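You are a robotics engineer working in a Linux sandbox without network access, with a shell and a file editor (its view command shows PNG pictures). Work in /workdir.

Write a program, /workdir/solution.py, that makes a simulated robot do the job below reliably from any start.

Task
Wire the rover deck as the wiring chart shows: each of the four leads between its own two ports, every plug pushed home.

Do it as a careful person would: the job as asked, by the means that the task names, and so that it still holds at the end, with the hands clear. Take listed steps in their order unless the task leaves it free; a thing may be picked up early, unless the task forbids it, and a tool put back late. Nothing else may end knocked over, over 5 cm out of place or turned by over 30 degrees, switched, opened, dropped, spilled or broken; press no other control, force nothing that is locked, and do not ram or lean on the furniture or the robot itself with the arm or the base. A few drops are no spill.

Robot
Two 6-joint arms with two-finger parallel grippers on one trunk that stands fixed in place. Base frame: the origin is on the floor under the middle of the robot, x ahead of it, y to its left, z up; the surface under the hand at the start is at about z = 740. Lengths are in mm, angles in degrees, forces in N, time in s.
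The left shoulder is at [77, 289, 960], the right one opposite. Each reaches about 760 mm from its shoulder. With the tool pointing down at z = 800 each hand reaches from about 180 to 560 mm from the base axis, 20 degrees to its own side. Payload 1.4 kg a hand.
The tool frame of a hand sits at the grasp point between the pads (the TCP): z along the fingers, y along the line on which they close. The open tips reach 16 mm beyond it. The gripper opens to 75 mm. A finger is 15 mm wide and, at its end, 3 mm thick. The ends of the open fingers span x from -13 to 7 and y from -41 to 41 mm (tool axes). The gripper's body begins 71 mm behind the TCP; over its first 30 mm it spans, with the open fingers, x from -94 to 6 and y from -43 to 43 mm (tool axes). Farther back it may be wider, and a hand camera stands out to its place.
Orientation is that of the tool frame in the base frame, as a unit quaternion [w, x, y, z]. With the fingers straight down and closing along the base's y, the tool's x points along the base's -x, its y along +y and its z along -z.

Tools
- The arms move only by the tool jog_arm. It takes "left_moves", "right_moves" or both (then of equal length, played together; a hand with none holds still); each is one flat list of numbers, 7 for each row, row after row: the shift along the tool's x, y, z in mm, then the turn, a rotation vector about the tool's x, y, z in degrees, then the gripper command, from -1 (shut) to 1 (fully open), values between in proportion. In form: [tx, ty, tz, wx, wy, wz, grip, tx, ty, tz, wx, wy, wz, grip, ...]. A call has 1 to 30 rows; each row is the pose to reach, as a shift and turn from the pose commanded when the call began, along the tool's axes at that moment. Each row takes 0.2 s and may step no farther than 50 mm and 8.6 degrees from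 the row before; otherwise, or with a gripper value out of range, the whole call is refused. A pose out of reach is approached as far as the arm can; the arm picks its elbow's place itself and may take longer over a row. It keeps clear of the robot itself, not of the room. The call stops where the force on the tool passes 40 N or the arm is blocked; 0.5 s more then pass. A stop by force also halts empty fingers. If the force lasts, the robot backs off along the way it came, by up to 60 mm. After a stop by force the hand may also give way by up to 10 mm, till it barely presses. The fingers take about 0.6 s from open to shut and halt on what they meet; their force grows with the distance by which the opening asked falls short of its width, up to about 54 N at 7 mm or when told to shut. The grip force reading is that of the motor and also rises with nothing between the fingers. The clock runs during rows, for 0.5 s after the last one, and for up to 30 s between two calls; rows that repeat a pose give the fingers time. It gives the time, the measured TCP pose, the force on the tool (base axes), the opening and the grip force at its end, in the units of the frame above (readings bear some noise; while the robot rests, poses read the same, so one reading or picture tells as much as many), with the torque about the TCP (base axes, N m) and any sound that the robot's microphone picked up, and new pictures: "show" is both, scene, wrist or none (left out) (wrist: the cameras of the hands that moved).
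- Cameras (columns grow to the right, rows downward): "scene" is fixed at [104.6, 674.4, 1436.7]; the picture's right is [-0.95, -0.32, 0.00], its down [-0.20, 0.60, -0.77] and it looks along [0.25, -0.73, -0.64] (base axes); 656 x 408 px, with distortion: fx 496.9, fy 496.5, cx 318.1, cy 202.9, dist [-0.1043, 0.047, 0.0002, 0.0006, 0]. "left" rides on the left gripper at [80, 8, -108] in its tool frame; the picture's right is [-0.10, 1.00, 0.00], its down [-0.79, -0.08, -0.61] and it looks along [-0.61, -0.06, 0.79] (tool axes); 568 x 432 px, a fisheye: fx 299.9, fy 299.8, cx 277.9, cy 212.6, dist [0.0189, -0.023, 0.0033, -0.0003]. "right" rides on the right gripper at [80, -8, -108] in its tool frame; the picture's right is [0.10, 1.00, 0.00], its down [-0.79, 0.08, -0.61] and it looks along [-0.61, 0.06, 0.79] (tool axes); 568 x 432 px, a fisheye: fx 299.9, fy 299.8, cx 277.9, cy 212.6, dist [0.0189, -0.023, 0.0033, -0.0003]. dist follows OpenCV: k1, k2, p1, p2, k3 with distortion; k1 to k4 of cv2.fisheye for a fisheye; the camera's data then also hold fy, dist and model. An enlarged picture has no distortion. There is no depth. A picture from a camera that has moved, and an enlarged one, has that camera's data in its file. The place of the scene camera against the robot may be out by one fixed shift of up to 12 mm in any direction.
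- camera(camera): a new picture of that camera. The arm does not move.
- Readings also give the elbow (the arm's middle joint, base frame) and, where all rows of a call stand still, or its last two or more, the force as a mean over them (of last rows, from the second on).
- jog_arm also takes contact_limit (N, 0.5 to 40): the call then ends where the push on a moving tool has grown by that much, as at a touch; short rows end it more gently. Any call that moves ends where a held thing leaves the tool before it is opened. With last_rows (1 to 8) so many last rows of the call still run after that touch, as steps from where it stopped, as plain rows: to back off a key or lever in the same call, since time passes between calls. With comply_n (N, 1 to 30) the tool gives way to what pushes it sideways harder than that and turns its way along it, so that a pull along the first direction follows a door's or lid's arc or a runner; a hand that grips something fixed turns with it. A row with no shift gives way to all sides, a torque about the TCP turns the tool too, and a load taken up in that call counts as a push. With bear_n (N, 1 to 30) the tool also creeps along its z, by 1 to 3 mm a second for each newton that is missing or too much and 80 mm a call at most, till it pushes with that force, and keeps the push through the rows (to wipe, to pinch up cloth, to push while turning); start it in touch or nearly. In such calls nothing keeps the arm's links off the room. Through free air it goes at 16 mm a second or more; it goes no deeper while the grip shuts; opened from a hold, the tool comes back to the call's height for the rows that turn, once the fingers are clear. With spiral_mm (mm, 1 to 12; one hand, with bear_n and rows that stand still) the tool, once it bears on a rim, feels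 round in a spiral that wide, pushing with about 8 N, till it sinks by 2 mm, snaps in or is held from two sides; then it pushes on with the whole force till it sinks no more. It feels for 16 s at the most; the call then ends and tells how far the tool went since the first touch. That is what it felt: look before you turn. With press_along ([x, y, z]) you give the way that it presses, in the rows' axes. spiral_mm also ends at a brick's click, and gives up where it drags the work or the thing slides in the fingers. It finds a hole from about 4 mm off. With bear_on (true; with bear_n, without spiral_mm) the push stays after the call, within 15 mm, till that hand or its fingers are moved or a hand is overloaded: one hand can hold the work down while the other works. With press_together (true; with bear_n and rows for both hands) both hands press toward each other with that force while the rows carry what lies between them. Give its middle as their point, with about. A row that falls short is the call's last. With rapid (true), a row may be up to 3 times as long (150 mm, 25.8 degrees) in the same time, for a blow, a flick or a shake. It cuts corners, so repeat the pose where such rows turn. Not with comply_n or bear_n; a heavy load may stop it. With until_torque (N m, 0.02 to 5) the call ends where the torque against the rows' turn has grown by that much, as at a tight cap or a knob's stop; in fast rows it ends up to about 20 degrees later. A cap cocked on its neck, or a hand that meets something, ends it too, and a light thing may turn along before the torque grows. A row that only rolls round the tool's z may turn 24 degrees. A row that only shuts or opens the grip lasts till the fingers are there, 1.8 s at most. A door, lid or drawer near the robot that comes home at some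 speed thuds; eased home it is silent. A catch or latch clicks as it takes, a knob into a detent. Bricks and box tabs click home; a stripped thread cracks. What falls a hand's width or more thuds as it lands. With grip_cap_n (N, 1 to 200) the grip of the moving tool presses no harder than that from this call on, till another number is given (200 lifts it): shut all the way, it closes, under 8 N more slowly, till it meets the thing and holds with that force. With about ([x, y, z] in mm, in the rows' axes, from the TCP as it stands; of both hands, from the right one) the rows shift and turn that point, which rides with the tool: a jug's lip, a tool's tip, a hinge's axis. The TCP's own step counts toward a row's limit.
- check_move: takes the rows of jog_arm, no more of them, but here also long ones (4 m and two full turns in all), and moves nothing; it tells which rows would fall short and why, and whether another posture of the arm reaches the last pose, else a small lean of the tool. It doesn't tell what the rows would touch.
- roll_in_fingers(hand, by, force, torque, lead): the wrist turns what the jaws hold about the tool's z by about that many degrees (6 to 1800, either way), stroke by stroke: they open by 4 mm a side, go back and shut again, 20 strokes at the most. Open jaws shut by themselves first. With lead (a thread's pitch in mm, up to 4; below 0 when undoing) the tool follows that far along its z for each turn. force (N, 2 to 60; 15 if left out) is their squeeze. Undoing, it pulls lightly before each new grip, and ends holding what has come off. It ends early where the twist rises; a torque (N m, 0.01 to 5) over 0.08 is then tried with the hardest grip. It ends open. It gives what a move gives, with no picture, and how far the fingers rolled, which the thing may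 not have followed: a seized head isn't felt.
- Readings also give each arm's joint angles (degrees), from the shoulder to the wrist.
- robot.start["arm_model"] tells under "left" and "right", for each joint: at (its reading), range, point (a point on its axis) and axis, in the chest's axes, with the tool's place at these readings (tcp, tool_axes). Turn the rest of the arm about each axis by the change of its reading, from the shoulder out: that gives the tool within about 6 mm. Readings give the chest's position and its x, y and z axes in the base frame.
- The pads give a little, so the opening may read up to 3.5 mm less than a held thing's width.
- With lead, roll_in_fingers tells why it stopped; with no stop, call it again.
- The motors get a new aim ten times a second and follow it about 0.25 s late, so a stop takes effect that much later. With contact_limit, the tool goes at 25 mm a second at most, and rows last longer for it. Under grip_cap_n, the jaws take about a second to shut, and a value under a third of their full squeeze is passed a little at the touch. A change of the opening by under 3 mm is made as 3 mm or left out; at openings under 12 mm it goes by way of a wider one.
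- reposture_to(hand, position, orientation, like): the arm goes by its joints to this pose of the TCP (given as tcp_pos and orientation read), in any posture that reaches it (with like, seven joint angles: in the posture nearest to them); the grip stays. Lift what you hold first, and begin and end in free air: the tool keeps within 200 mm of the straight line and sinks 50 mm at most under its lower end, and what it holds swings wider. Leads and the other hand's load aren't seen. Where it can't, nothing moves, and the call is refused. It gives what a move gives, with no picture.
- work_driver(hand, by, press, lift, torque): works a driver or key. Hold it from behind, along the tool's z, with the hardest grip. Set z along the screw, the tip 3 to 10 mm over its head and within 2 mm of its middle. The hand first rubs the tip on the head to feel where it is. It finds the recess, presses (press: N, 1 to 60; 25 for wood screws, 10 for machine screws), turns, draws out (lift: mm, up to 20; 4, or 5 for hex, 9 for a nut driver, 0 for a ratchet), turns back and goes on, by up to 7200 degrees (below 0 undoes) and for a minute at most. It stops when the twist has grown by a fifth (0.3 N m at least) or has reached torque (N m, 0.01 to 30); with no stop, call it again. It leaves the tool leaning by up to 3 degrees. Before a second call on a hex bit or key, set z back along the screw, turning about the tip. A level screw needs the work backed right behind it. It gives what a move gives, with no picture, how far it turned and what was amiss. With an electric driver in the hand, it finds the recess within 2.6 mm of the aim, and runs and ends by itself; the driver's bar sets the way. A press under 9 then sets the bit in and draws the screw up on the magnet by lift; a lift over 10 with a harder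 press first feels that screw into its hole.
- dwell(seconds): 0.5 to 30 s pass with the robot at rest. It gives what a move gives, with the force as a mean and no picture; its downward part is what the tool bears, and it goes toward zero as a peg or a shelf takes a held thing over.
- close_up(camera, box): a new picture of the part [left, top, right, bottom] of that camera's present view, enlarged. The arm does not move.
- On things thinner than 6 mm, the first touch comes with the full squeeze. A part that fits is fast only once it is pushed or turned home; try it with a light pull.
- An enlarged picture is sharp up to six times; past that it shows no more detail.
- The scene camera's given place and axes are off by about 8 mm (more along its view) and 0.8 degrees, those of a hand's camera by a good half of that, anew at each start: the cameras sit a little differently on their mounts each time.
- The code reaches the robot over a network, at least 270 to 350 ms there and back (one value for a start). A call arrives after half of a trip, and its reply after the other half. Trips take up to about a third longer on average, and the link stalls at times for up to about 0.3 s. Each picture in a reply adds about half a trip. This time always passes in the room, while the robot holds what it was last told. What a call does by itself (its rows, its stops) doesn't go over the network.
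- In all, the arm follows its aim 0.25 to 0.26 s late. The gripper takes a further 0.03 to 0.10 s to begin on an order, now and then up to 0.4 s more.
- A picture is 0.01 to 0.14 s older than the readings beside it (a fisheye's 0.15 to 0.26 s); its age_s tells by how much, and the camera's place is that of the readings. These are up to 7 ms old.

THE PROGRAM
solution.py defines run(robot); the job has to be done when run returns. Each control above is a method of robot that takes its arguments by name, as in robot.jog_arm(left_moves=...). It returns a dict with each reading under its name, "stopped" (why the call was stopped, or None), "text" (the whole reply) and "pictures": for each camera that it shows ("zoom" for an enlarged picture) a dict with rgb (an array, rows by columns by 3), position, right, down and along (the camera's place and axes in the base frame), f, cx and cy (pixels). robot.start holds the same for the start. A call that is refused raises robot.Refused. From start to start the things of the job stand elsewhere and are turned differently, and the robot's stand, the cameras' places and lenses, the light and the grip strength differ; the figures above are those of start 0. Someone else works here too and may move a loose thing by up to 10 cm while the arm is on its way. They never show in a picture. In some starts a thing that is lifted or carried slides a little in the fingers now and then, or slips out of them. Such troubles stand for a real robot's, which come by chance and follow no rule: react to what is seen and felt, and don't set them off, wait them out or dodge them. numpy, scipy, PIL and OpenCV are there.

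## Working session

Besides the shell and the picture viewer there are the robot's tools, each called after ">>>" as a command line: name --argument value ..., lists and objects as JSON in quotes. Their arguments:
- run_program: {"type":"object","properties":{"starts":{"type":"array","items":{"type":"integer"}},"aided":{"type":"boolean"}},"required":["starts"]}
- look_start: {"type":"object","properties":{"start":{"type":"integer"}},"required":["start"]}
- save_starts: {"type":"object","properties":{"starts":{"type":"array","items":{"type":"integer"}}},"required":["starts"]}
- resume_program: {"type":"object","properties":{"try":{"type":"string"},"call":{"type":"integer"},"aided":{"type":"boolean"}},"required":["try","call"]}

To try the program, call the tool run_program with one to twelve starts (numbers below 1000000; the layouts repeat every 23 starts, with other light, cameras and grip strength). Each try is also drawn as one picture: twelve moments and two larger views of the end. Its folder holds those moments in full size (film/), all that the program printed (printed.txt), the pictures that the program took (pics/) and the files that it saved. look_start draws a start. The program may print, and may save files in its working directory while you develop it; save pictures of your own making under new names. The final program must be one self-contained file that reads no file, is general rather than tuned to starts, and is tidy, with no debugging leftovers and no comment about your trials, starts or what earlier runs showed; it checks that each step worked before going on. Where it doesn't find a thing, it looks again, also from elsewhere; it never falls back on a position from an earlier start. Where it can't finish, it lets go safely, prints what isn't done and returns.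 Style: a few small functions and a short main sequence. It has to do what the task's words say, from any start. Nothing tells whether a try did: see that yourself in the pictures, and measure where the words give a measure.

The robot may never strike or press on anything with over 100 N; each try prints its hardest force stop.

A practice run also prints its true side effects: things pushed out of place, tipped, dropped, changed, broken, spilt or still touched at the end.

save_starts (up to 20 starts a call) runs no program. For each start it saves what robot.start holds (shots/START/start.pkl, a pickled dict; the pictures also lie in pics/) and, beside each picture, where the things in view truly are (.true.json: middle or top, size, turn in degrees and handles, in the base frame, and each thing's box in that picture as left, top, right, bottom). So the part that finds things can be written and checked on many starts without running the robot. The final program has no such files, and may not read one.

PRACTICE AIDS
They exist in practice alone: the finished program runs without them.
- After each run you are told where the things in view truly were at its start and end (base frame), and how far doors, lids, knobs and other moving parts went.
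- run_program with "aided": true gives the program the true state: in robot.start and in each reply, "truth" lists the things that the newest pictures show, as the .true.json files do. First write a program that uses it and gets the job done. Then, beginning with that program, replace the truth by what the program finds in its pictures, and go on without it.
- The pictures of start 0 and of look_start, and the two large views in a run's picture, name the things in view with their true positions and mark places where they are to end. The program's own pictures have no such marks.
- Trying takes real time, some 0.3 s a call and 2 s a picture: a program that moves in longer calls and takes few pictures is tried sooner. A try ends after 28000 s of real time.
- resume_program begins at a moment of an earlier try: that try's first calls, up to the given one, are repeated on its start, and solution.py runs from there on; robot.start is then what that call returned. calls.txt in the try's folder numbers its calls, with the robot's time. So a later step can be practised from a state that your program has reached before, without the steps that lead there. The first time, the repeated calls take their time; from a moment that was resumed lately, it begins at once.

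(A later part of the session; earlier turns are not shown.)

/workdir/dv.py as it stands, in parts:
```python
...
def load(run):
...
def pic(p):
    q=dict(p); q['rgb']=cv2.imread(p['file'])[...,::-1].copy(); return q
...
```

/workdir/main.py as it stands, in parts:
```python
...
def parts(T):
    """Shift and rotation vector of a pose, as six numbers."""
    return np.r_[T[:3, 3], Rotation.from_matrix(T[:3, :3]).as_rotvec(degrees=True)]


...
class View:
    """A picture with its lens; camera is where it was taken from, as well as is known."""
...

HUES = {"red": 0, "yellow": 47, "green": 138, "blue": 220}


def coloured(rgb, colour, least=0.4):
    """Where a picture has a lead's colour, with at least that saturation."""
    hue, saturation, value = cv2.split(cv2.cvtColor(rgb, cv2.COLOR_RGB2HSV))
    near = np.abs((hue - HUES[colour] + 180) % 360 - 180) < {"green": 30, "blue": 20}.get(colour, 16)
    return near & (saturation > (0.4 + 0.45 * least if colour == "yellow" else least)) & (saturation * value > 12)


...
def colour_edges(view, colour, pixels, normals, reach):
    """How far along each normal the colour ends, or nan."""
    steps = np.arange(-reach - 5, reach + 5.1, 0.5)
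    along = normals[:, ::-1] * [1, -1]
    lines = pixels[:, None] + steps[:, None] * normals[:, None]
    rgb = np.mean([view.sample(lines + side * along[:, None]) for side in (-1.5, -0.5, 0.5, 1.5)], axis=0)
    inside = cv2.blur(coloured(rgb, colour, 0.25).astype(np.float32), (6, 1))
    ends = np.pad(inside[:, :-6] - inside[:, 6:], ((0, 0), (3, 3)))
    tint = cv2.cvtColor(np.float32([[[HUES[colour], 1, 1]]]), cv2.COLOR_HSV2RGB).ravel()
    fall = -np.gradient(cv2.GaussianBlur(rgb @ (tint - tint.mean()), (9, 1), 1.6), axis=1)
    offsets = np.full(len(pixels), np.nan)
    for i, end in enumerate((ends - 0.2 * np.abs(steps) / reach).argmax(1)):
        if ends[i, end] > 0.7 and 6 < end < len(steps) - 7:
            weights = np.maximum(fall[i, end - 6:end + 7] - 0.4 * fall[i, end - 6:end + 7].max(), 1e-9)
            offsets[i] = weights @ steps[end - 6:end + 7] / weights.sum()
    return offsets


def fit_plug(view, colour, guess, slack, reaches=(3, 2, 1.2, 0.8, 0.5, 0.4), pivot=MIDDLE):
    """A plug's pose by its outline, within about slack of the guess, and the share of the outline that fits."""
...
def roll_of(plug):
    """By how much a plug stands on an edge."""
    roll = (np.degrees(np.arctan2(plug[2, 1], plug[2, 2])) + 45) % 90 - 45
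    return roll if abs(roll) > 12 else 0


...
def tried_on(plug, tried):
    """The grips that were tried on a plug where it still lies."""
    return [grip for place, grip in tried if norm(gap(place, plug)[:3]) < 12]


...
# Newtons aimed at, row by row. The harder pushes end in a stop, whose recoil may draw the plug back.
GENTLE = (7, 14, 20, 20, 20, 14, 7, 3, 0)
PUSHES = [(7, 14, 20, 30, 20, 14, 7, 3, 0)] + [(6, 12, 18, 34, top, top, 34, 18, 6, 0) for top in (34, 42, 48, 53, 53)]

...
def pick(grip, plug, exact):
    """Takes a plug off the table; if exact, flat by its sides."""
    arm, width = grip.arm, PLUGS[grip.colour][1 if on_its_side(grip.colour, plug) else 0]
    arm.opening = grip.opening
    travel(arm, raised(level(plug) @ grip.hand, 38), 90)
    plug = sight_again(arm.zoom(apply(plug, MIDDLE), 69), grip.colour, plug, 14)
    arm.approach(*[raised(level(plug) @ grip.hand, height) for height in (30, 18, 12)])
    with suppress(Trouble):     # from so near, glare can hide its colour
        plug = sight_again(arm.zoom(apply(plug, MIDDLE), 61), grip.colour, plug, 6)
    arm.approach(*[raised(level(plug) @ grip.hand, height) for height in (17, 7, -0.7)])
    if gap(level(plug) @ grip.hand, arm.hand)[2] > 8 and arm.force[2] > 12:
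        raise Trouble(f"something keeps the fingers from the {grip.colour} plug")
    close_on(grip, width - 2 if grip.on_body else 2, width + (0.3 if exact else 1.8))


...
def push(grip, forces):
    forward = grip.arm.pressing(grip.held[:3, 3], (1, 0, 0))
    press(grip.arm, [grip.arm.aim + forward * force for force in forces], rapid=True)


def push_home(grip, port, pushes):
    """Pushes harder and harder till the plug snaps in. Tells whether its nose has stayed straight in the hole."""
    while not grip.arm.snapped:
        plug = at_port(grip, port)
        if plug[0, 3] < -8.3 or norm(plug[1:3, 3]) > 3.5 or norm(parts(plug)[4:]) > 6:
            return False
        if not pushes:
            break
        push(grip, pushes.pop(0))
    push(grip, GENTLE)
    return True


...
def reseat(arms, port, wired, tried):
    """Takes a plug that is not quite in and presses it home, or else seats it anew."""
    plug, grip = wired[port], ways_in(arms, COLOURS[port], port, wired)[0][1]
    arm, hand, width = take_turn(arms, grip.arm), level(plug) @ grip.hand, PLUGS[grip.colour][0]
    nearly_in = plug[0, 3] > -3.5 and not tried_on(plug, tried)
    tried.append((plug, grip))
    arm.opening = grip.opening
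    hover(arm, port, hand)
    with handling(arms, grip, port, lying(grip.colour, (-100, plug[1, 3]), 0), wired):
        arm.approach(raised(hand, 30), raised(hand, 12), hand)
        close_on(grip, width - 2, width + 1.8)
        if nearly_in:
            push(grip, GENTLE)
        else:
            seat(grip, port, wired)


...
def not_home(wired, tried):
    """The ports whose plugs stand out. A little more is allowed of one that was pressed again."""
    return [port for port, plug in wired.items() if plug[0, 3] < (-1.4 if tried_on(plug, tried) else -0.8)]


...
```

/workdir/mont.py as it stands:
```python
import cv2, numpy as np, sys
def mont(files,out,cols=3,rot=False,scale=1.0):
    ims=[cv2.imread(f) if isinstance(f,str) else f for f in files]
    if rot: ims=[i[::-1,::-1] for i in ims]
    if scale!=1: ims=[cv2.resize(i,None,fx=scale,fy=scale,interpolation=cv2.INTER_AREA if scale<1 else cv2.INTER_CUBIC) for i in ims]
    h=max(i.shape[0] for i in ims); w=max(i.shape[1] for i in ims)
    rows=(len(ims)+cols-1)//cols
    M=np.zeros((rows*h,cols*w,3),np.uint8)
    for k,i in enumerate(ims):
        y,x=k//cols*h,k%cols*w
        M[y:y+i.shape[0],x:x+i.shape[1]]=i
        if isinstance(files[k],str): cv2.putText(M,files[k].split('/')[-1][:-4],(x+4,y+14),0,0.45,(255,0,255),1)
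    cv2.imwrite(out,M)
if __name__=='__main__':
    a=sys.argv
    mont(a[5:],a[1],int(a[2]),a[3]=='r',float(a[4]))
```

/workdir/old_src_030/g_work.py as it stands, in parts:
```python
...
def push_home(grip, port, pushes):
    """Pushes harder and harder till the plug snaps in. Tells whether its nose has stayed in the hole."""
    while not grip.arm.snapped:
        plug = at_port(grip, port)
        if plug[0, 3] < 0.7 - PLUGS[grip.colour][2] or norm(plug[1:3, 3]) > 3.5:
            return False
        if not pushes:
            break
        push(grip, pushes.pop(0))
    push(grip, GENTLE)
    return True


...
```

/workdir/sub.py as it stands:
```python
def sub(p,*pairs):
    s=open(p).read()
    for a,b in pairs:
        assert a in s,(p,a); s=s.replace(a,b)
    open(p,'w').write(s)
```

```bash
cd /workdir && python3 jb.py 033_start1; grep -h "lift\|down" runs/033_start1/log.txt
```

```text
0 cp0 @6 y over [-64 14 r28 h76] r b19 o27 (-4 147 -13) ->[-106 14 r0 h75] w19.8 !fingers did not close on the yellow plug alone
15 cp1 @20 y over [-66 15 r30 h78] r b30 o27 (-2 159 -14) ->[-101 11 r0 h50] w19.8 !fingers did not close on the yellow plug alone
29 cp2 @34 y over [-68 16 r30 h79] r b19 o27 (-2 159 -14) ->[-86 64 r0 h75] w19.6 !fingers did not close on the yellow plug alone
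43 cp3 @48 y over [-68 16 r30 h80] r b9 o27 (-2 159 -14) ->[-126 -11 r0 h75] w0.0 !fingers did not close on the yellow plug alone
57 cp4 @62 y over [-72 18 r31 h82] r b30 o27 (0 147 0) ->[-126 -11 r0 h75] w19.8 !fingers did not close on the yellow plug alone
71 cp5 @76 y over [-74 20 r32 h83] r b47 o16 (0 147 0) ->[-126 -11 r0 h75] w6.8
87 cp6 @92 y SCANN [-146 5 r20 h119] r b21 o34 (24 141 27) w15.1 |-17.9 |-3.7SS =>0.0(1.0)
118 cp7 @128 r BATTE [-137 29 r0 h-119] l b21 o31 (0 151 0) w12.1 |-14.6 |-7.5 |-14.8 |-6.8 |-15.1 |-7.2 |-11.7 |-11.8 |-14.0 |-6.7 |-14.5 |-6.9 =>none !red plug does not enter BATTERY: 12 V OUT
189 cp8 @197 r BATTE [-130 -10 r50 h-91] l b21 o31 (-27 134 -34) w12.3 |-16.2 |-8.3 |-14.8 |-6.7SS =>-0.1(1.0)
230 cp9 @235 r 12 V [-227 80 r2 h-161] l b21 o31 (-31 144 9) w12.2 |-14.8 |-5.0SS =>0.5(1.0)
260 cp10 =>0.1(1.0) =>0.1(1.0) =>0.0(1.0) =>0.2(1.0) =>-0.1(1.0) =>0.5(1.0) =>-1.1(1.0) =>-0.2(1.0)
278 cp11 RESEAT RA: DATA w16.1 =>-1.2(1.0)
287 cp12 =>0.1(1.0) =>0.1(1.0) =>0.0(1.0) =>-0.0(1.0) =>-0.1(1.0) =>0.3(1.0) =>-1.2(1.0) =>-0.2(1.0)
12 down [-0.53 -0.46 -0.17] [-0.8 -0.1  3.1]
26 down [ 0.2  -0.44  0.46] [ 0.7 -0.3  3.1]
40 down [-0.09  0.66  2.45] [-0.2 -0.1  2.6]
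54 down [ 4.9   2.26 14.2 ] [-2.  -1.7  6. ]
68 down [1.61 0.87 2.69] [-1.1 -0.7  2.2]
82 down [4.11 2.92 4.87] [ 0.1 -0.5  2.9]
98 down [-1.19  0.23  1.37] [-0.4  0.1  1.7]
99 lift 5 [0. 0. 0.]
133 down [-0.06 -0.26  2.  ] [0.5 0.1 0.8]
134 lift 74 [ -5.62 -23.73  -0.  ]
203 down [-5.19  0.2  13.41] [-3.2  3.   5.1]
204 lift 7 [0. 0. 0.]
241 down [-1.66  0.93  1.89] [-0.3  0.6  3.9]
```

```bash
cd /workdir && awk '$1>=128 && $1<=230' runs/033_start1/log.txt | grep -v " reg " | cut -c1-150 | sed 's/  */ /g'; python3 - <<'E'
import glob,collections,pickle
c=collections.Counter()
for d in glob.glob('runs/03*'):
    try: st,rec=pickle.load(open(d+'/rec.pkl','rb'))
    except Exception: continue
    for name,kw,r,t in rec:
        if name=='jog_arm' and kw.get('rapid'):
            import numpy as np
            m=np.array(kw.get('left_moves') or kw.get('right_moves')).reshape(-1,7); n=np.linalg.norm(m[:,:3],axis=1)
            kind=(len(m), int((n>0.98*n.max()).sum()))
            c[kind,bool(r['stopped'])]+=1
print(c)
E
```

```text
128 JOB red BATTERY: 12 V OUT [-137.11 28.83 -0.33 -119.21] left 21 31 [ 0. 151. 0.] None
130 pick [-134.55 23.43 6.31 -0.3 -0.95 -120.01] hand [-2.76 7.06 38.62]
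132 pick [-135.1 22.5 5.99 -0.31 -0.85 -119.94] hand [ 1.19 0.71 15.11]
133 down [-0.06 -0.26 2. ] [0.5 0.1 0.8]
134 width 12.1
134 lift 74 [ -5.62 -23.73 -0. ]
136 held 0.76 [-19.98 -0.02 -4.89 0.08 150.53 -0.27] 12.1
139 held 0.61 [-19.78 0.03 -4.66 -1.06 149.7 -0.94] 12.1
142 held 0.81 [-19.92 0.1 -4.85 -0.79 150.36 -0.91] 12.0
142 at [-14.59 0.36 2.2 -0.34 -1.03 0.4 ] model [-15.34 -0.19 1.27]
146 push 
147 held 0.72 [-18.84 0.16 -4.44 -1.6 143.05 -0.39] 12.0
147 at [-7.45 -0.38 -1.96 -0.68 8.44 -1.18] model [-7.87 -0.75 -3.34]
149 held 0.80 [-20.01 0.14 -4.97 -0.56 150.02 -0.6 ] 12.0
149 at [-14.77 0.05 4.92 -0.14 -7.05 0.86] model [-15.61 -0.08 4.01]
153 push 
154 held 0.73 [-18.89 0.21 -4.35 -1.45 142.43 0.27] 12.0
154 at [-6.84 -0.35 -2.3 -0.82 8.79 -1.38] model [-7.27 -0.69 -3.16]
156 held 0.80 [-19.62 0.12 -5.06 -0.58 149.69 -0.49] 12.0
156 at [-15.14 0.1 4.24 -0.06 -7.29 0.66] model [-15.85 -0.35 3.52]
160 push 
161 held 0.71 [-18.8 0.15 -4.39 -1.45 142.32 -0.42] 12.0
161 at [-7.17 -0.27 -2.06 -0.22 8.72 -1.25] model [-7.63 -0.8 -3.51]
163 held 0.79 [-19.53 0.09 -5.04 -0.54 149.47 -0.65] 12.0
163 at [-11.74 -0.15 -0.82 -0.41 -7.57 0.63] model [-12.54 -0.51 -1.65]
167 push 
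168 held 0.82 [-19.46 0.1 -4.99 -0.58 149.82 -0.64] 12.0
168 at [-11.77 1.43 4.54 -0.61 1.33 -0.62] model [-12.12 1.09 3.33]
170 held 0.82 [-19.52 0.12 -5.01 -0.67 149.54 -0.67] 12.0
170 at [-14.04 -0.3 1.71 -0.01 0.05 -0.1 ] model [-14.7 -0.71 0.44]
174 push 
175 held 0.72 [-19.04 0.2 -4.22 -1.33 142.05 -0.26] 12.0
175 at [-6.67 -0.33 -2.24 -0.29 8.67 -0.95] model [-7.48 -2.53 -3.32]
177 held 0.83 [-19.75 0.1 -5.01 -0.62 149.17 -0.73] 12.0
177 at [-14.51 -0.14 4.69 -0.03 -7.46 0.68] model [-15.35 -0.87 3.88]
181 push 
182 held 0.71 [-18.95 0.15 -4.25 -1.11 141.99 -0.21] 12.0
182 at [-6.91 -0.2 -2.27 -0.65 8.29 -1.05] model [-7.58 -1.05 -3.43]
189 inspect BATTERY: 12 V OUT 0.00 [0. 0. 0. 0. 0. 0.]
189 TROUBLE the red plug does not enter BATTERY: 12 V OUT
189 CHECKPOINT 8
196 cover 11 0 5.5
197 JOB red BATTERY: 12 V OUT [-130.49 -10.29 49.82 -90.83] left 21 31 [-27.46 133.54 -33.68] None
200 pick [-130.42 -17.09 0.04 47.35 -39.91 -92.82] hand [ 4.54 5.37 46.99]
202 pick [-130.42 -17.09 0.04 47.35 -39.91 -92.82] hand [-1.61 1.47 13.72]
203 down [-5.19 0.2 13.41] [-3.2 3. 5.1]
204 width 12.3
204 lift 7 [0. 0. 0.]
206 held 0.34 [-21.43 0.51 -2.43 0.55 142.66 -0.14] 12.2
210 held 0.39 [-24.48 0.76 -6.1 1.65 147.11 0.59] 12.0
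213 held 0.38 [-24.6 0.85 -6.16 1.56 147.13 0.55] 12.0
213 at [-16.19 -1.54 1.21 -0.2 0.31 -0.13] model [-16.38 -1.17 0.78]
217 push 
218 held 0.57 [-28.6 0.48 -7.69 0.92 140.3 -0.68] 12.0
218 at [-8.34 0.51 2.14 1.27 9.35 -0.91] model [-8.3 0.74 1.31]
220 held 0.57 [-28.71 0.31 -7.33 0.13 141.08 0. ] 12.0
220 at [-14.82 -0.6 0.98 -0.36 -0.98 -0.5 ] model [-15.33 -0.31 0.84]
223 push 
224 held 0.51 [-28.9 0.35 -7.35 0.36 140.12 -0.89] 12.0
224 at [-6.67 0.59 0.46 0.78 2.1 0.02] model [-6.35 0.73 0.95]
225 REPLY None ['heard: snap']
225 push snap
226 push snap
230 inspect BATTERY: 12 V OUT 0.99 [-0.14 0.13 0.06 0.44 3.06 -0.09]
230 CHECKPOINT 9
Counter({((9, 3), False): 93, ((9, 1), False): 67, ((12, 4), True): 21, ((12, 2), True): 11, ((14, 2), True): 4, ((10, 4), False): 1, ((9, 1), True): 1, ((10, 4), True): 1})
```

```bash
cd /workdir && cat fv.py; python3 fv.py 033_start1 142 147 170 175 218 224
```

```text
# usage: fv.py RUN call call ...  : draws the last plug fit made after each call
from dv import *
from main import *
run=sys.argv[1]; st,rec=load(run); F=pickle.load(open(sorted(glob.glob(f'runs/{run}*'))[0]+'/fits.pkl','rb'))
ims=[]
for n in map(int,sys.argv[2:]):
    fs=[f for f in F if f[0]==n-1]
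    if not fs: print('no fit',n); continue
    i,cam,c,guess,slack,(plug,share)=max(fs,key=lambda f:f[5][1])
    v=View(pic(rec[n-1][2]['pictures']['zoom'])); v.camera=cam
    im=drawfit(v,c,plug,size=330,half=22); cv2.putText(im,'%d %.2f'%(n,share),(4,16),0,0.5,(255,0,255),1); ims.append(im)
mont(ims,'v/m.png',cols=min(4,len(ims)))
```

View /workdir/v/m.png

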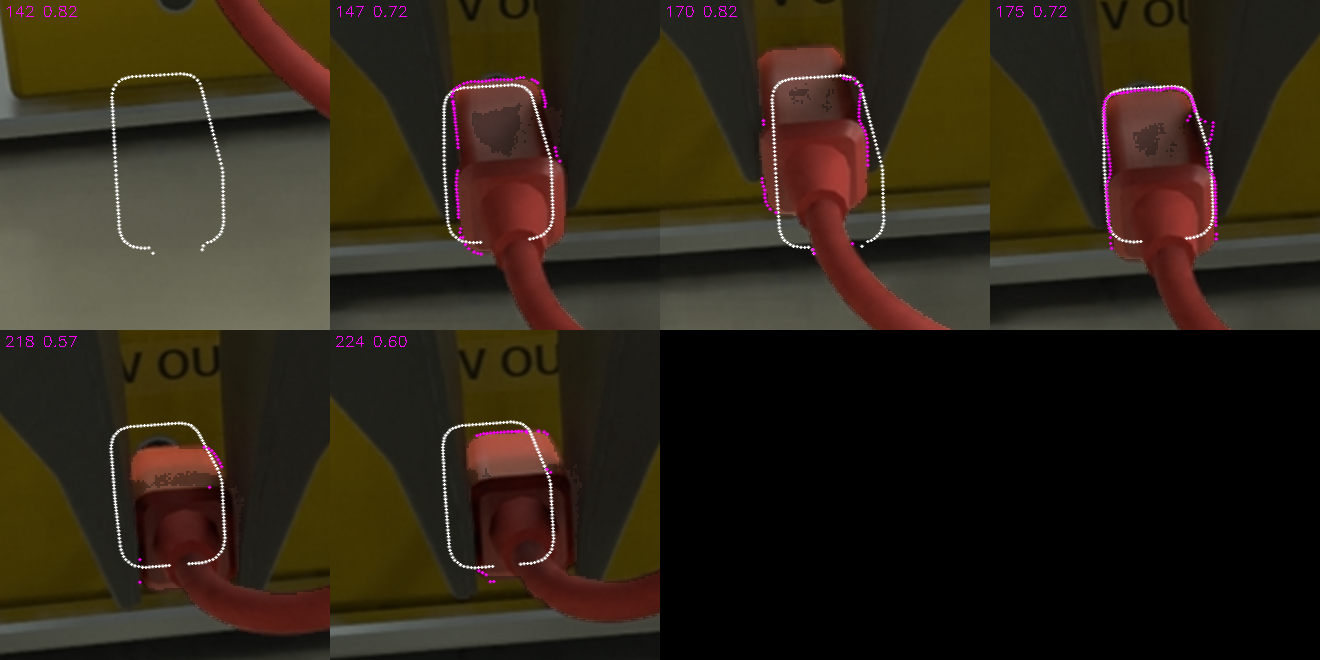

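```bash
cd /workdir && ls runs/033_start1/pics | grep png | head -4; ls runs/033_start1/pics | grep -c png; python3 - <<'E'
from dv import *
import collections
st,rec=load('033_start1'); print(collections.Counter(c for r in rec for c in r[2]['pictures']), list(st['pictures']))
print(collections.Counter(f.split('_')[-1] for f in glob.glob('runs/033_start1/pics/*.png')))
E
```

```text
329_zoom.png
332_right.png
333_zoom.png
335_zoom.png
106
Counter({'zoom': 93, 'right': 7, 'left': 4, 'scene': 1}) ['zoom']
Counter({'zoom.png': 94, 'right.png': 7, 'left.png': 4, 'scene.png': 1})
```

```bash
cd /workdir && python3 - <<'E'
from sub import sub
sub('dv.py',("""    for name,kw,r,t in rec:
        for c,p""","""    for c in files: files[c]=files[c][len(files[c])-sum(c in r[2]['pictures'] for r in rec):]
    for name,kw,r,t in rec:
        for c,p"""))
E
python3 fv.py 033_start1 142 147 170 175 218 224
```

```text
(no output)
```

View /workdir/v/m.png

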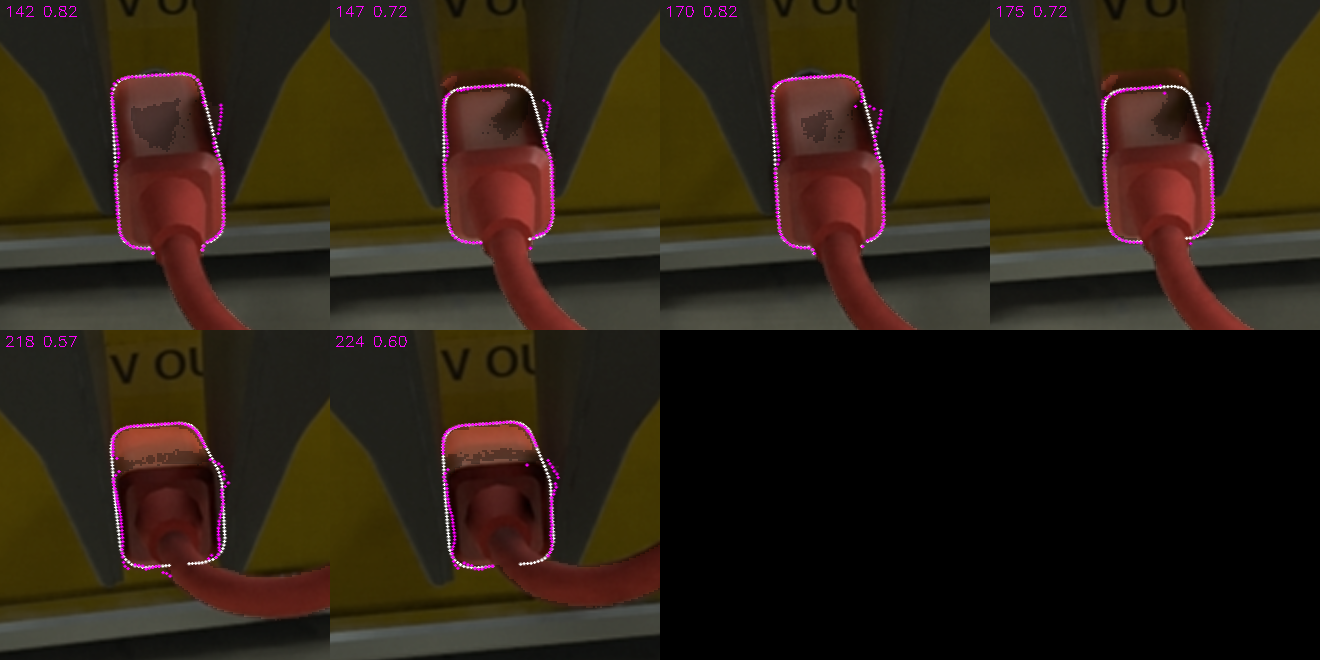

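```bash
cd /workdir && cat > t15.py <<'E'
from dv import *
import main as M, multiprocessing as mp
orig=M.coloured
def make(tol):
    def coloured(rgb, colour, least=0.4):
        hue, saturation, value = cv2.split(cv2.cvtColor(rgb, cv2.COLOR_RGB2HSV))
        near = np.abs((hue - tol[0] + 180) % 360 - 180) < tol[1]
        return near & (saturation > least) & (saturation * value > 12)
    return coloured
def job(d):
    st,rec=load(d); fits=pickle.load(open(d+'/fits.pkl','rb')); out=[]; best={}
    for f in fits:
        if f[2]=='red' and (f[0] not in best or f[5][1]>best[f[0]][5][1]) and f[4][0]>1: best[f[0]]=f
    for n,cam,c,guess,slack,(P,share) in best.values():
        if not rec[n][2]['pictures'] or share<0.3: continue
        v=M.View(pic(list(rec[n][2]['pictures'].values())[0])); v.camera=cam; row=[]
        for tol in ((0,16),(3,20),(6,22),(7,25)):
            M.coloured=make(tol)
            Q,s=M.fit_plug(v,c,guess,slack)
            g=M.parts(np.linalg.inv(guess)@Q)
            row+=[s,g[4]]
        out.append((d[5:],n+1,slack[0],*row))
    return out
with mp.Pool(2) as p: R=sum(p.map(job,sorted(glob.glob('runs/03[03]*')+glob.glob('runs/027*'))),[])
A=np.array([r[2:] for r in R])
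for kind in (2,3,4):
    a=A[A[:,0]==kind]; print(kind,len(a))
    for i in (1,3,5,7): print('   share',np.percentile(a[:,i],[0,2,10,50]),'pitch',np.percentile(abs(a[:,i+1]),[50,90,98,100]))
for r in R:
    if r[2]==2 and max(map(abs,r[4::2]))>4: print(r[:2],np.array(r[2:]))
E
python3 t15.py; python3 fv.py 033_start1 196 200 202 206
```

```text
2 225
   share [0.36 0.48 0.57 0.7 ] pitch [0.84 5.95 7.3  9.59]
   share [0.36 0.48 0.57 0.68] pitch [0.7  5.   7.14 9.25]
   share [0.35 0.45 0.55 0.64] pitch [0.66 4.89 6.86 8.81]
   share [0.36 0.42 0.51 0.61] pitch [0.68 4.89 6.9  8.7 ]
3 104
   share [0.   0.02 0.04 0.99] pitch [1.13 2.27 2.77 3.32]
   share [0.   0.02 0.05 0.99] pitch [0.94 1.88 2.39 3.32]
   share [0.   0.02 0.04 0.98] pitch [0.79 1.74 2.29 3.32]
   share [0.   0.03 0.04 0.98] pitch [0.71 1.66 2.22 3.28]
4 359
   share [0.31 0.72 0.85 0.98] pitch [ 0.42  1.32  4.76 18.2 ]
   share [0.29 0.76 0.88 0.99] pitch [ 0.39  1.34  4.77 18.34]
   share [0.26 0.76 0.88 0.98] pitch [ 0.42  1.44  5.28 18.44]
   share [0.26 0.68 0.85 0.96] pitch [ 0.52  1.47  5.42 18.74]
('027_start15', 316) [ 2.    0.62  6.41  0.73 -2.45  0.68 -2.42  0.6  -2.55]
('027_start15', 318) [ 2.    0.7   0.9   0.74 -7.9   0.67 -8.07  0.65 -8.07]
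('027_start15', 320) [ 2.    0.75 -5.04  0.73 -5.09  0.69 -4.98  0.64 -4.99]
('027_start15', 339) [ 2.    0.67 -3.81  0.66 -3.79  0.62 -4.03  0.58 -4.03]
('027_start15', 417) [ 2.    0.66  0.66  0.53  0.06  0.4  -4.33  0.37 -4.74]
('027_start15', 471) [ 2.    0.61 -0.42  0.62 -1.2   0.42 -4.71  0.41 -4.6 ]
('027_start15', 492) [ 2.    0.65  6.05  0.76 -2.63  0.66 -2.32  0.62 -2.49]
('027_start15', 494) [ 2.    0.66  1.17  0.71 -8.27  0.68 -8.21  0.66 -8.45]
('027_start15', 496) [ 2.    0.71 -7.25  0.69 -7.29  0.66 -7.05  0.62 -6.97]
('027_start15', 506) [ 2.    0.72 -6.59  0.7  -6.44  0.6  -6.54  0.54 -6.31]
('027_start15', 515) [ 2.    0.7  -4.51  0.67 -4.26  0.64 -4.03  0.57 -4.22]
('027_start15', 524) [ 2.    0.47 -5.55  0.47 -5.03  0.46 -3.28  0.44 -2.83]
('027_start15', 533) [ 2.    0.42 -5.39  0.44 -3.71  0.45 -2.64  0.4  -1.76]
('027_start19', 370) [ 2.    0.77 -4.97  0.68 -4.88  0.63 -4.89  0.58 -4.9 ]
('027_start19', 374) [2.   0.79 4.79 0.72 4.85 0.63 4.95 0.59 4.69]
('027_start19', 384) [ 2.    0.78 -6.16  0.72 -6.05  0.68 -5.76  0.64 -5.52]
('027_start19', 393) [ 2.    0.74 -5.83  0.64 -6.03  0.65 -5.89  0.6  -5.79]
('027_start19', 402) [ 2.    0.79 -5.51  0.7  -5.49  0.7  -5.4   0.65 -5.26]
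('027_start19', 411) [ 2.    0.78 -6.01  0.72 -5.94  0.69 -5.59  0.64 -5.25]
('027_start19', 420) [ 2.    0.75 -5.26  0.65 -5.34  0.62 -5.11  0.61 -4.8 ]
('027_start19', 429) [ 2.    0.83 -4.92  0.78 -4.96  0.72 -4.6   0.68 -4.17]
('027_start19', 438) [ 2.    0.77 -5.07  0.64 -5.17  0.62 -4.89  0.61 -4.76]
('027_start19', 447) [ 2.    0.8  -6.77  0.61 -6.66  0.6  -6.44  0.6  -6.16]
('027_start19', 456) [ 2.    0.82 -6.4   0.62 -6.46  0.62 -6.25  0.57 -5.85]
('027_start19', 465) [ 2.    0.83 -6.7   0.75 -6.83  0.69 -6.61  0.67 -6.38]
('027_start19', 474) [ 2.    0.8  -9.59  0.65 -9.25  0.63 -8.81  0.6  -8.7 ]
('027_start19', 483) [ 2.    0.81 -7.3   0.71 -7.22  0.65 -7.07  0.62 -6.82]
('027_start4', 296) [ 2.    0.63  7.05  0.65 -1.79  0.65 -1.92  0.56 -2.05]
('027_start4', 298) [ 2.    0.67  0.8   0.64  0.49  0.55 -0.07  0.59 -8.53]
('027_start4', 300) [ 2.    0.61  2.02  0.57  1.49  0.65 -4.75  0.55 -5.24]
('027_start4', 302) [2.   0.57 5.11 0.68 1.07 0.63 1.04 0.62 1.24]
('027_start4', 304) [2.   0.57 5.85 0.68 1.03 0.6  1.19 0.59 1.21]
('027_start4', 306) [2.   0.59 5.41 0.66 0.82 0.68 1.14 0.59 1.18]
('033_start1', 147) [ 2.    0.72  7.31  0.69 -0.13  0.77  0.05  0.69  0.06]
('033_start1', 149) [ 2.    0.8  -6.96  0.76 -6.7   0.75 -6.33  0.67 -6.56]
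('033_start1', 154) [ 2.    0.73  7.57  0.73 -0.66  0.78 -0.55  0.74 -0.53]
('033_start1', 156) [ 2.    0.8  -7.25  0.78 -7.05  0.76 -6.59  0.68 -6.8 ]
('033_start1', 161) [ 2.    0.71  7.36  0.7  -0.26  0.76 -0.27  0.73 -0.13]
('033_start1', 163) [ 2.    0.79 -7.14  0.8  -6.83  0.77 -6.64  0.72 -6.45]
('033_start1', 175) [ 2.    0.72  7.49  0.72 -0.73  0.77 -0.76  0.73 -0.78]
('033_start1', 177) [ 2.    0.83 -7.12  0.78 -6.68  0.73 -6.54  0.66 -6.55]
('033_start1', 182) [ 2.    0.71  7.18  0.74 -0.95  0.81 -0.88  0.78 -0.93]
('033_start1', 210) [ 2.    0.39 -4.46  0.45 -4.59  0.45 -5.07  0.44 -5.1 ]
('033_start1', 213) [2.   0.48 6.76 0.61 6.33 0.57 6.47 0.55 6.67]
('033_start1', 218) [2.   0.57 6.83 0.57 5.16 0.58 4.88 0.57 4.86]
```

View /workdir/v/m.png

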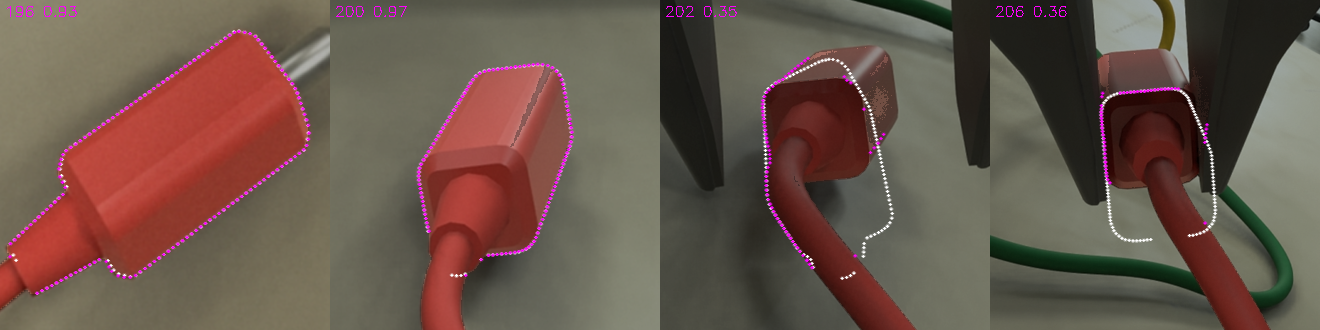

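```bash
cd /workdir && python3 - <<'E'
from sub import sub
sub('src/d_setup.py',
('''HUES = {"red": 0, "yellow": 47, "green": 138, "blue": 220}


def coloured(rgb, colour, least=0.4):
    """Where a picture has a lead's colour, with at least that saturation."""
    hue, saturation, value = cv2.split(cv2.cvtColor(rgb, cv2.COLOR_RGB2HSV))
    near = np.abs((hue - HUES[colour] + 180) % 360 - 180) < {"green": 30, "blue": 20}.get(colour, 16)
''','''HUES = {"red": 0, "yellow": 47, "green": 138, "blue": 220}
HUE_RANGES = {"red": 16, "yellow": 16, "green": 30, "blue": 20}


def coloured(rgb, colour, least=0.4, leeway=0):
    """Where a picture has a lead's colour, with at least that saturation."""
    hue, saturation, value = cv2.split(cv2.cvtColor(rgb, cv2.COLOR_RGB2HSV))
    near = np.abs((hue - HUES[colour] + 180) % 360 - 180) < HUE_RANGES[colour] + leeway
'''))
sub('src/e_plug.py',("coloured(rgb, colour, 0.25)","coloured(rgb, colour, 0.25, leeway=7)"))
sub('src/g_work.py',
(" or norm(parts(plug)[4:]) > 6:",":"),("stayed straight in the hole","stayed in the hole"),
("width + (0.3 if exact else 1.8))","width + (0.3 if exact else 1.8 + abs(roll_of(plug)) / 7))"),
('''GENTLE = (7, 14, 20, 20, 20, 14, 7, 3, 0)
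PUSHES = [(7, 14, 20, 30, 20, 14, 7, 3, 0)] + ''','''FIRM = (7, 14, 20, 30, 20, 14, 7, 3, 0)
PUSHES = [FIRM] + '''),
("    push(grip, GENTLE)\n    return True","    push(grip, FIRM)\n    return True"),
("""    nearly_in = plug[0, 3] > -3.5 and not tried_on(plug, tried)
""","""    forces = PUSHES[min(2 * len(tried_on(plug, tried)), len(PUSHES) - 1)]
"""),
("""        if nearly_in:
            push(grip, GENTLE)
""","""        if plug[0, 3] > -3.5:
            push(grip, forces)
            push(grip, FIRM)
"""),
("plug[0, 3] < (-1.4 if tried_on(plug, tried) else -0.8)]","plug[0, 3] < -0.8 - 0.25 * min(3, len(tried_on(plug, tried)))]"),
)
E
sh build.sh full.py; cat > t15.py <<'E'
from dv import *
import main as M, multiprocessing as mp
orig=M.coloured
def job(d):
    st,rec=load(d); fits=pickle.load(open(d+'/fits.pkl','rb')); out=[]; best={}
    for f in fits:
        if (f[0] not in best or f[5][1]>best[f[0]][5][1]) and f[4][0]>1: best[f[0]]=f
    for n,cam,c,guess,slack,(P,share) in best.values():
        if not rec[n][2]['pictures'] or share<0.3: continue
        v=M.View(pic(list(rec[n][2]['pictures'].values())[0])); v.camera=cam; row=[]
        for lw in (0,7):
            M.coloured=lambda rgb,col,l=0.4,leeway=0: orig(rgb,col,l,lw)
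            Q,s=M.fit_plug(v,c,guess,slack)
            row+=[s,M.parts(np.linalg.inv(guess)@Q)[4]]
        out.append((d[5:],n+1,list(M.PLUGS).index(c),slack[0],*row))
    return out
with mp.Pool(2) as p: R=sum(p.map(job,sorted(glob.glob('runs/03[03]*'))),[])
A=np.array([r[2:] for r in R])
for ci,c in enumerate(M.PLUGS):
  for kind in (2,3,4):
    a=A[(A[:,1]==kind)&(A[:,0]==ci)]; print(c,kind,len(a),*['| share %s pitch %s'%(np.percentile(a[:,i],[2,10,50]),np.percentile(abs(a[:,i+1]),[50,90,98])) for i in (2,4)])
E
python3 t15.py
```

```text
red 2 89 | share [0.43 0.55 0.7 ] pitch [0.84 6.86 7.39] | share [0.47 0.55 0.67] pitch [0.64 2.21 6.73]
red 3 47 | share [0.93 0.95 1.  ] pitch [1.47 2.23 2.69] | share [0.93 0.95 0.99] pitch [1.11 1.96 2.23]
red 4 158 | share [0.72 0.84 0.98] pitch [0.39 1.21 1.67] | share [0.77 0.86 0.99] pitch [0.35 1.15 1.69]
blue 2 111 | share [0.55 0.64 0.78] pitch [0.5  2.76 8.26] | share [0.55 0.64 0.78] pitch [0.5  2.76 8.26]
blue 3 50 | share [0.94 0.98 1.  ] pitch [1.66 2.85 3.3 ] | share [0.94 0.98 1.  ] pitch [1.66 2.85 3.3 ]
blue 4 139 | share [0.52 0.75 0.98] pitch [0.45 1.52 7.25] | share [0.52 0.75 0.98] pitch [0.45 1.52 7.26]
green 2 86 | share [0.59 0.68 0.76] pitch [0.23 0.56 1.15] | share [0.57 0.67 0.74] pitch [0.24 0.58 1.19]
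green 3 45 | share [0.94 0.97 0.99] pitch [2.92 3.62 3.77] | share [0.95 0.97 1.  ] pitch [2.91 3.58 3.68]
green 4 110 | share [0.72 0.8  0.99] pitch [0.46 1.22 1.83] | share [0.8  0.91 1.  ] pitch [0.42 1.21 1.82]
yellow 2 87 | share [0.58 0.65 0.81] pitch [0.43 0.98 5.55] | share [0.58 0.66 0.81] pitch [0.43 0.97 5.57]
yellow 3 43 | share [0.98 0.99 1.  ] pitch [3.26 4.46 4.99] | share [0.98 0.99 1.  ] pitch [3.26 4.46 4.99]
yellow 4 237 | share [0.51 0.69 0.98] pitch [0.46 1.18 1.93] | share [0.51 0.69 0.98] pitch [0.46 1.17 1.93]
```

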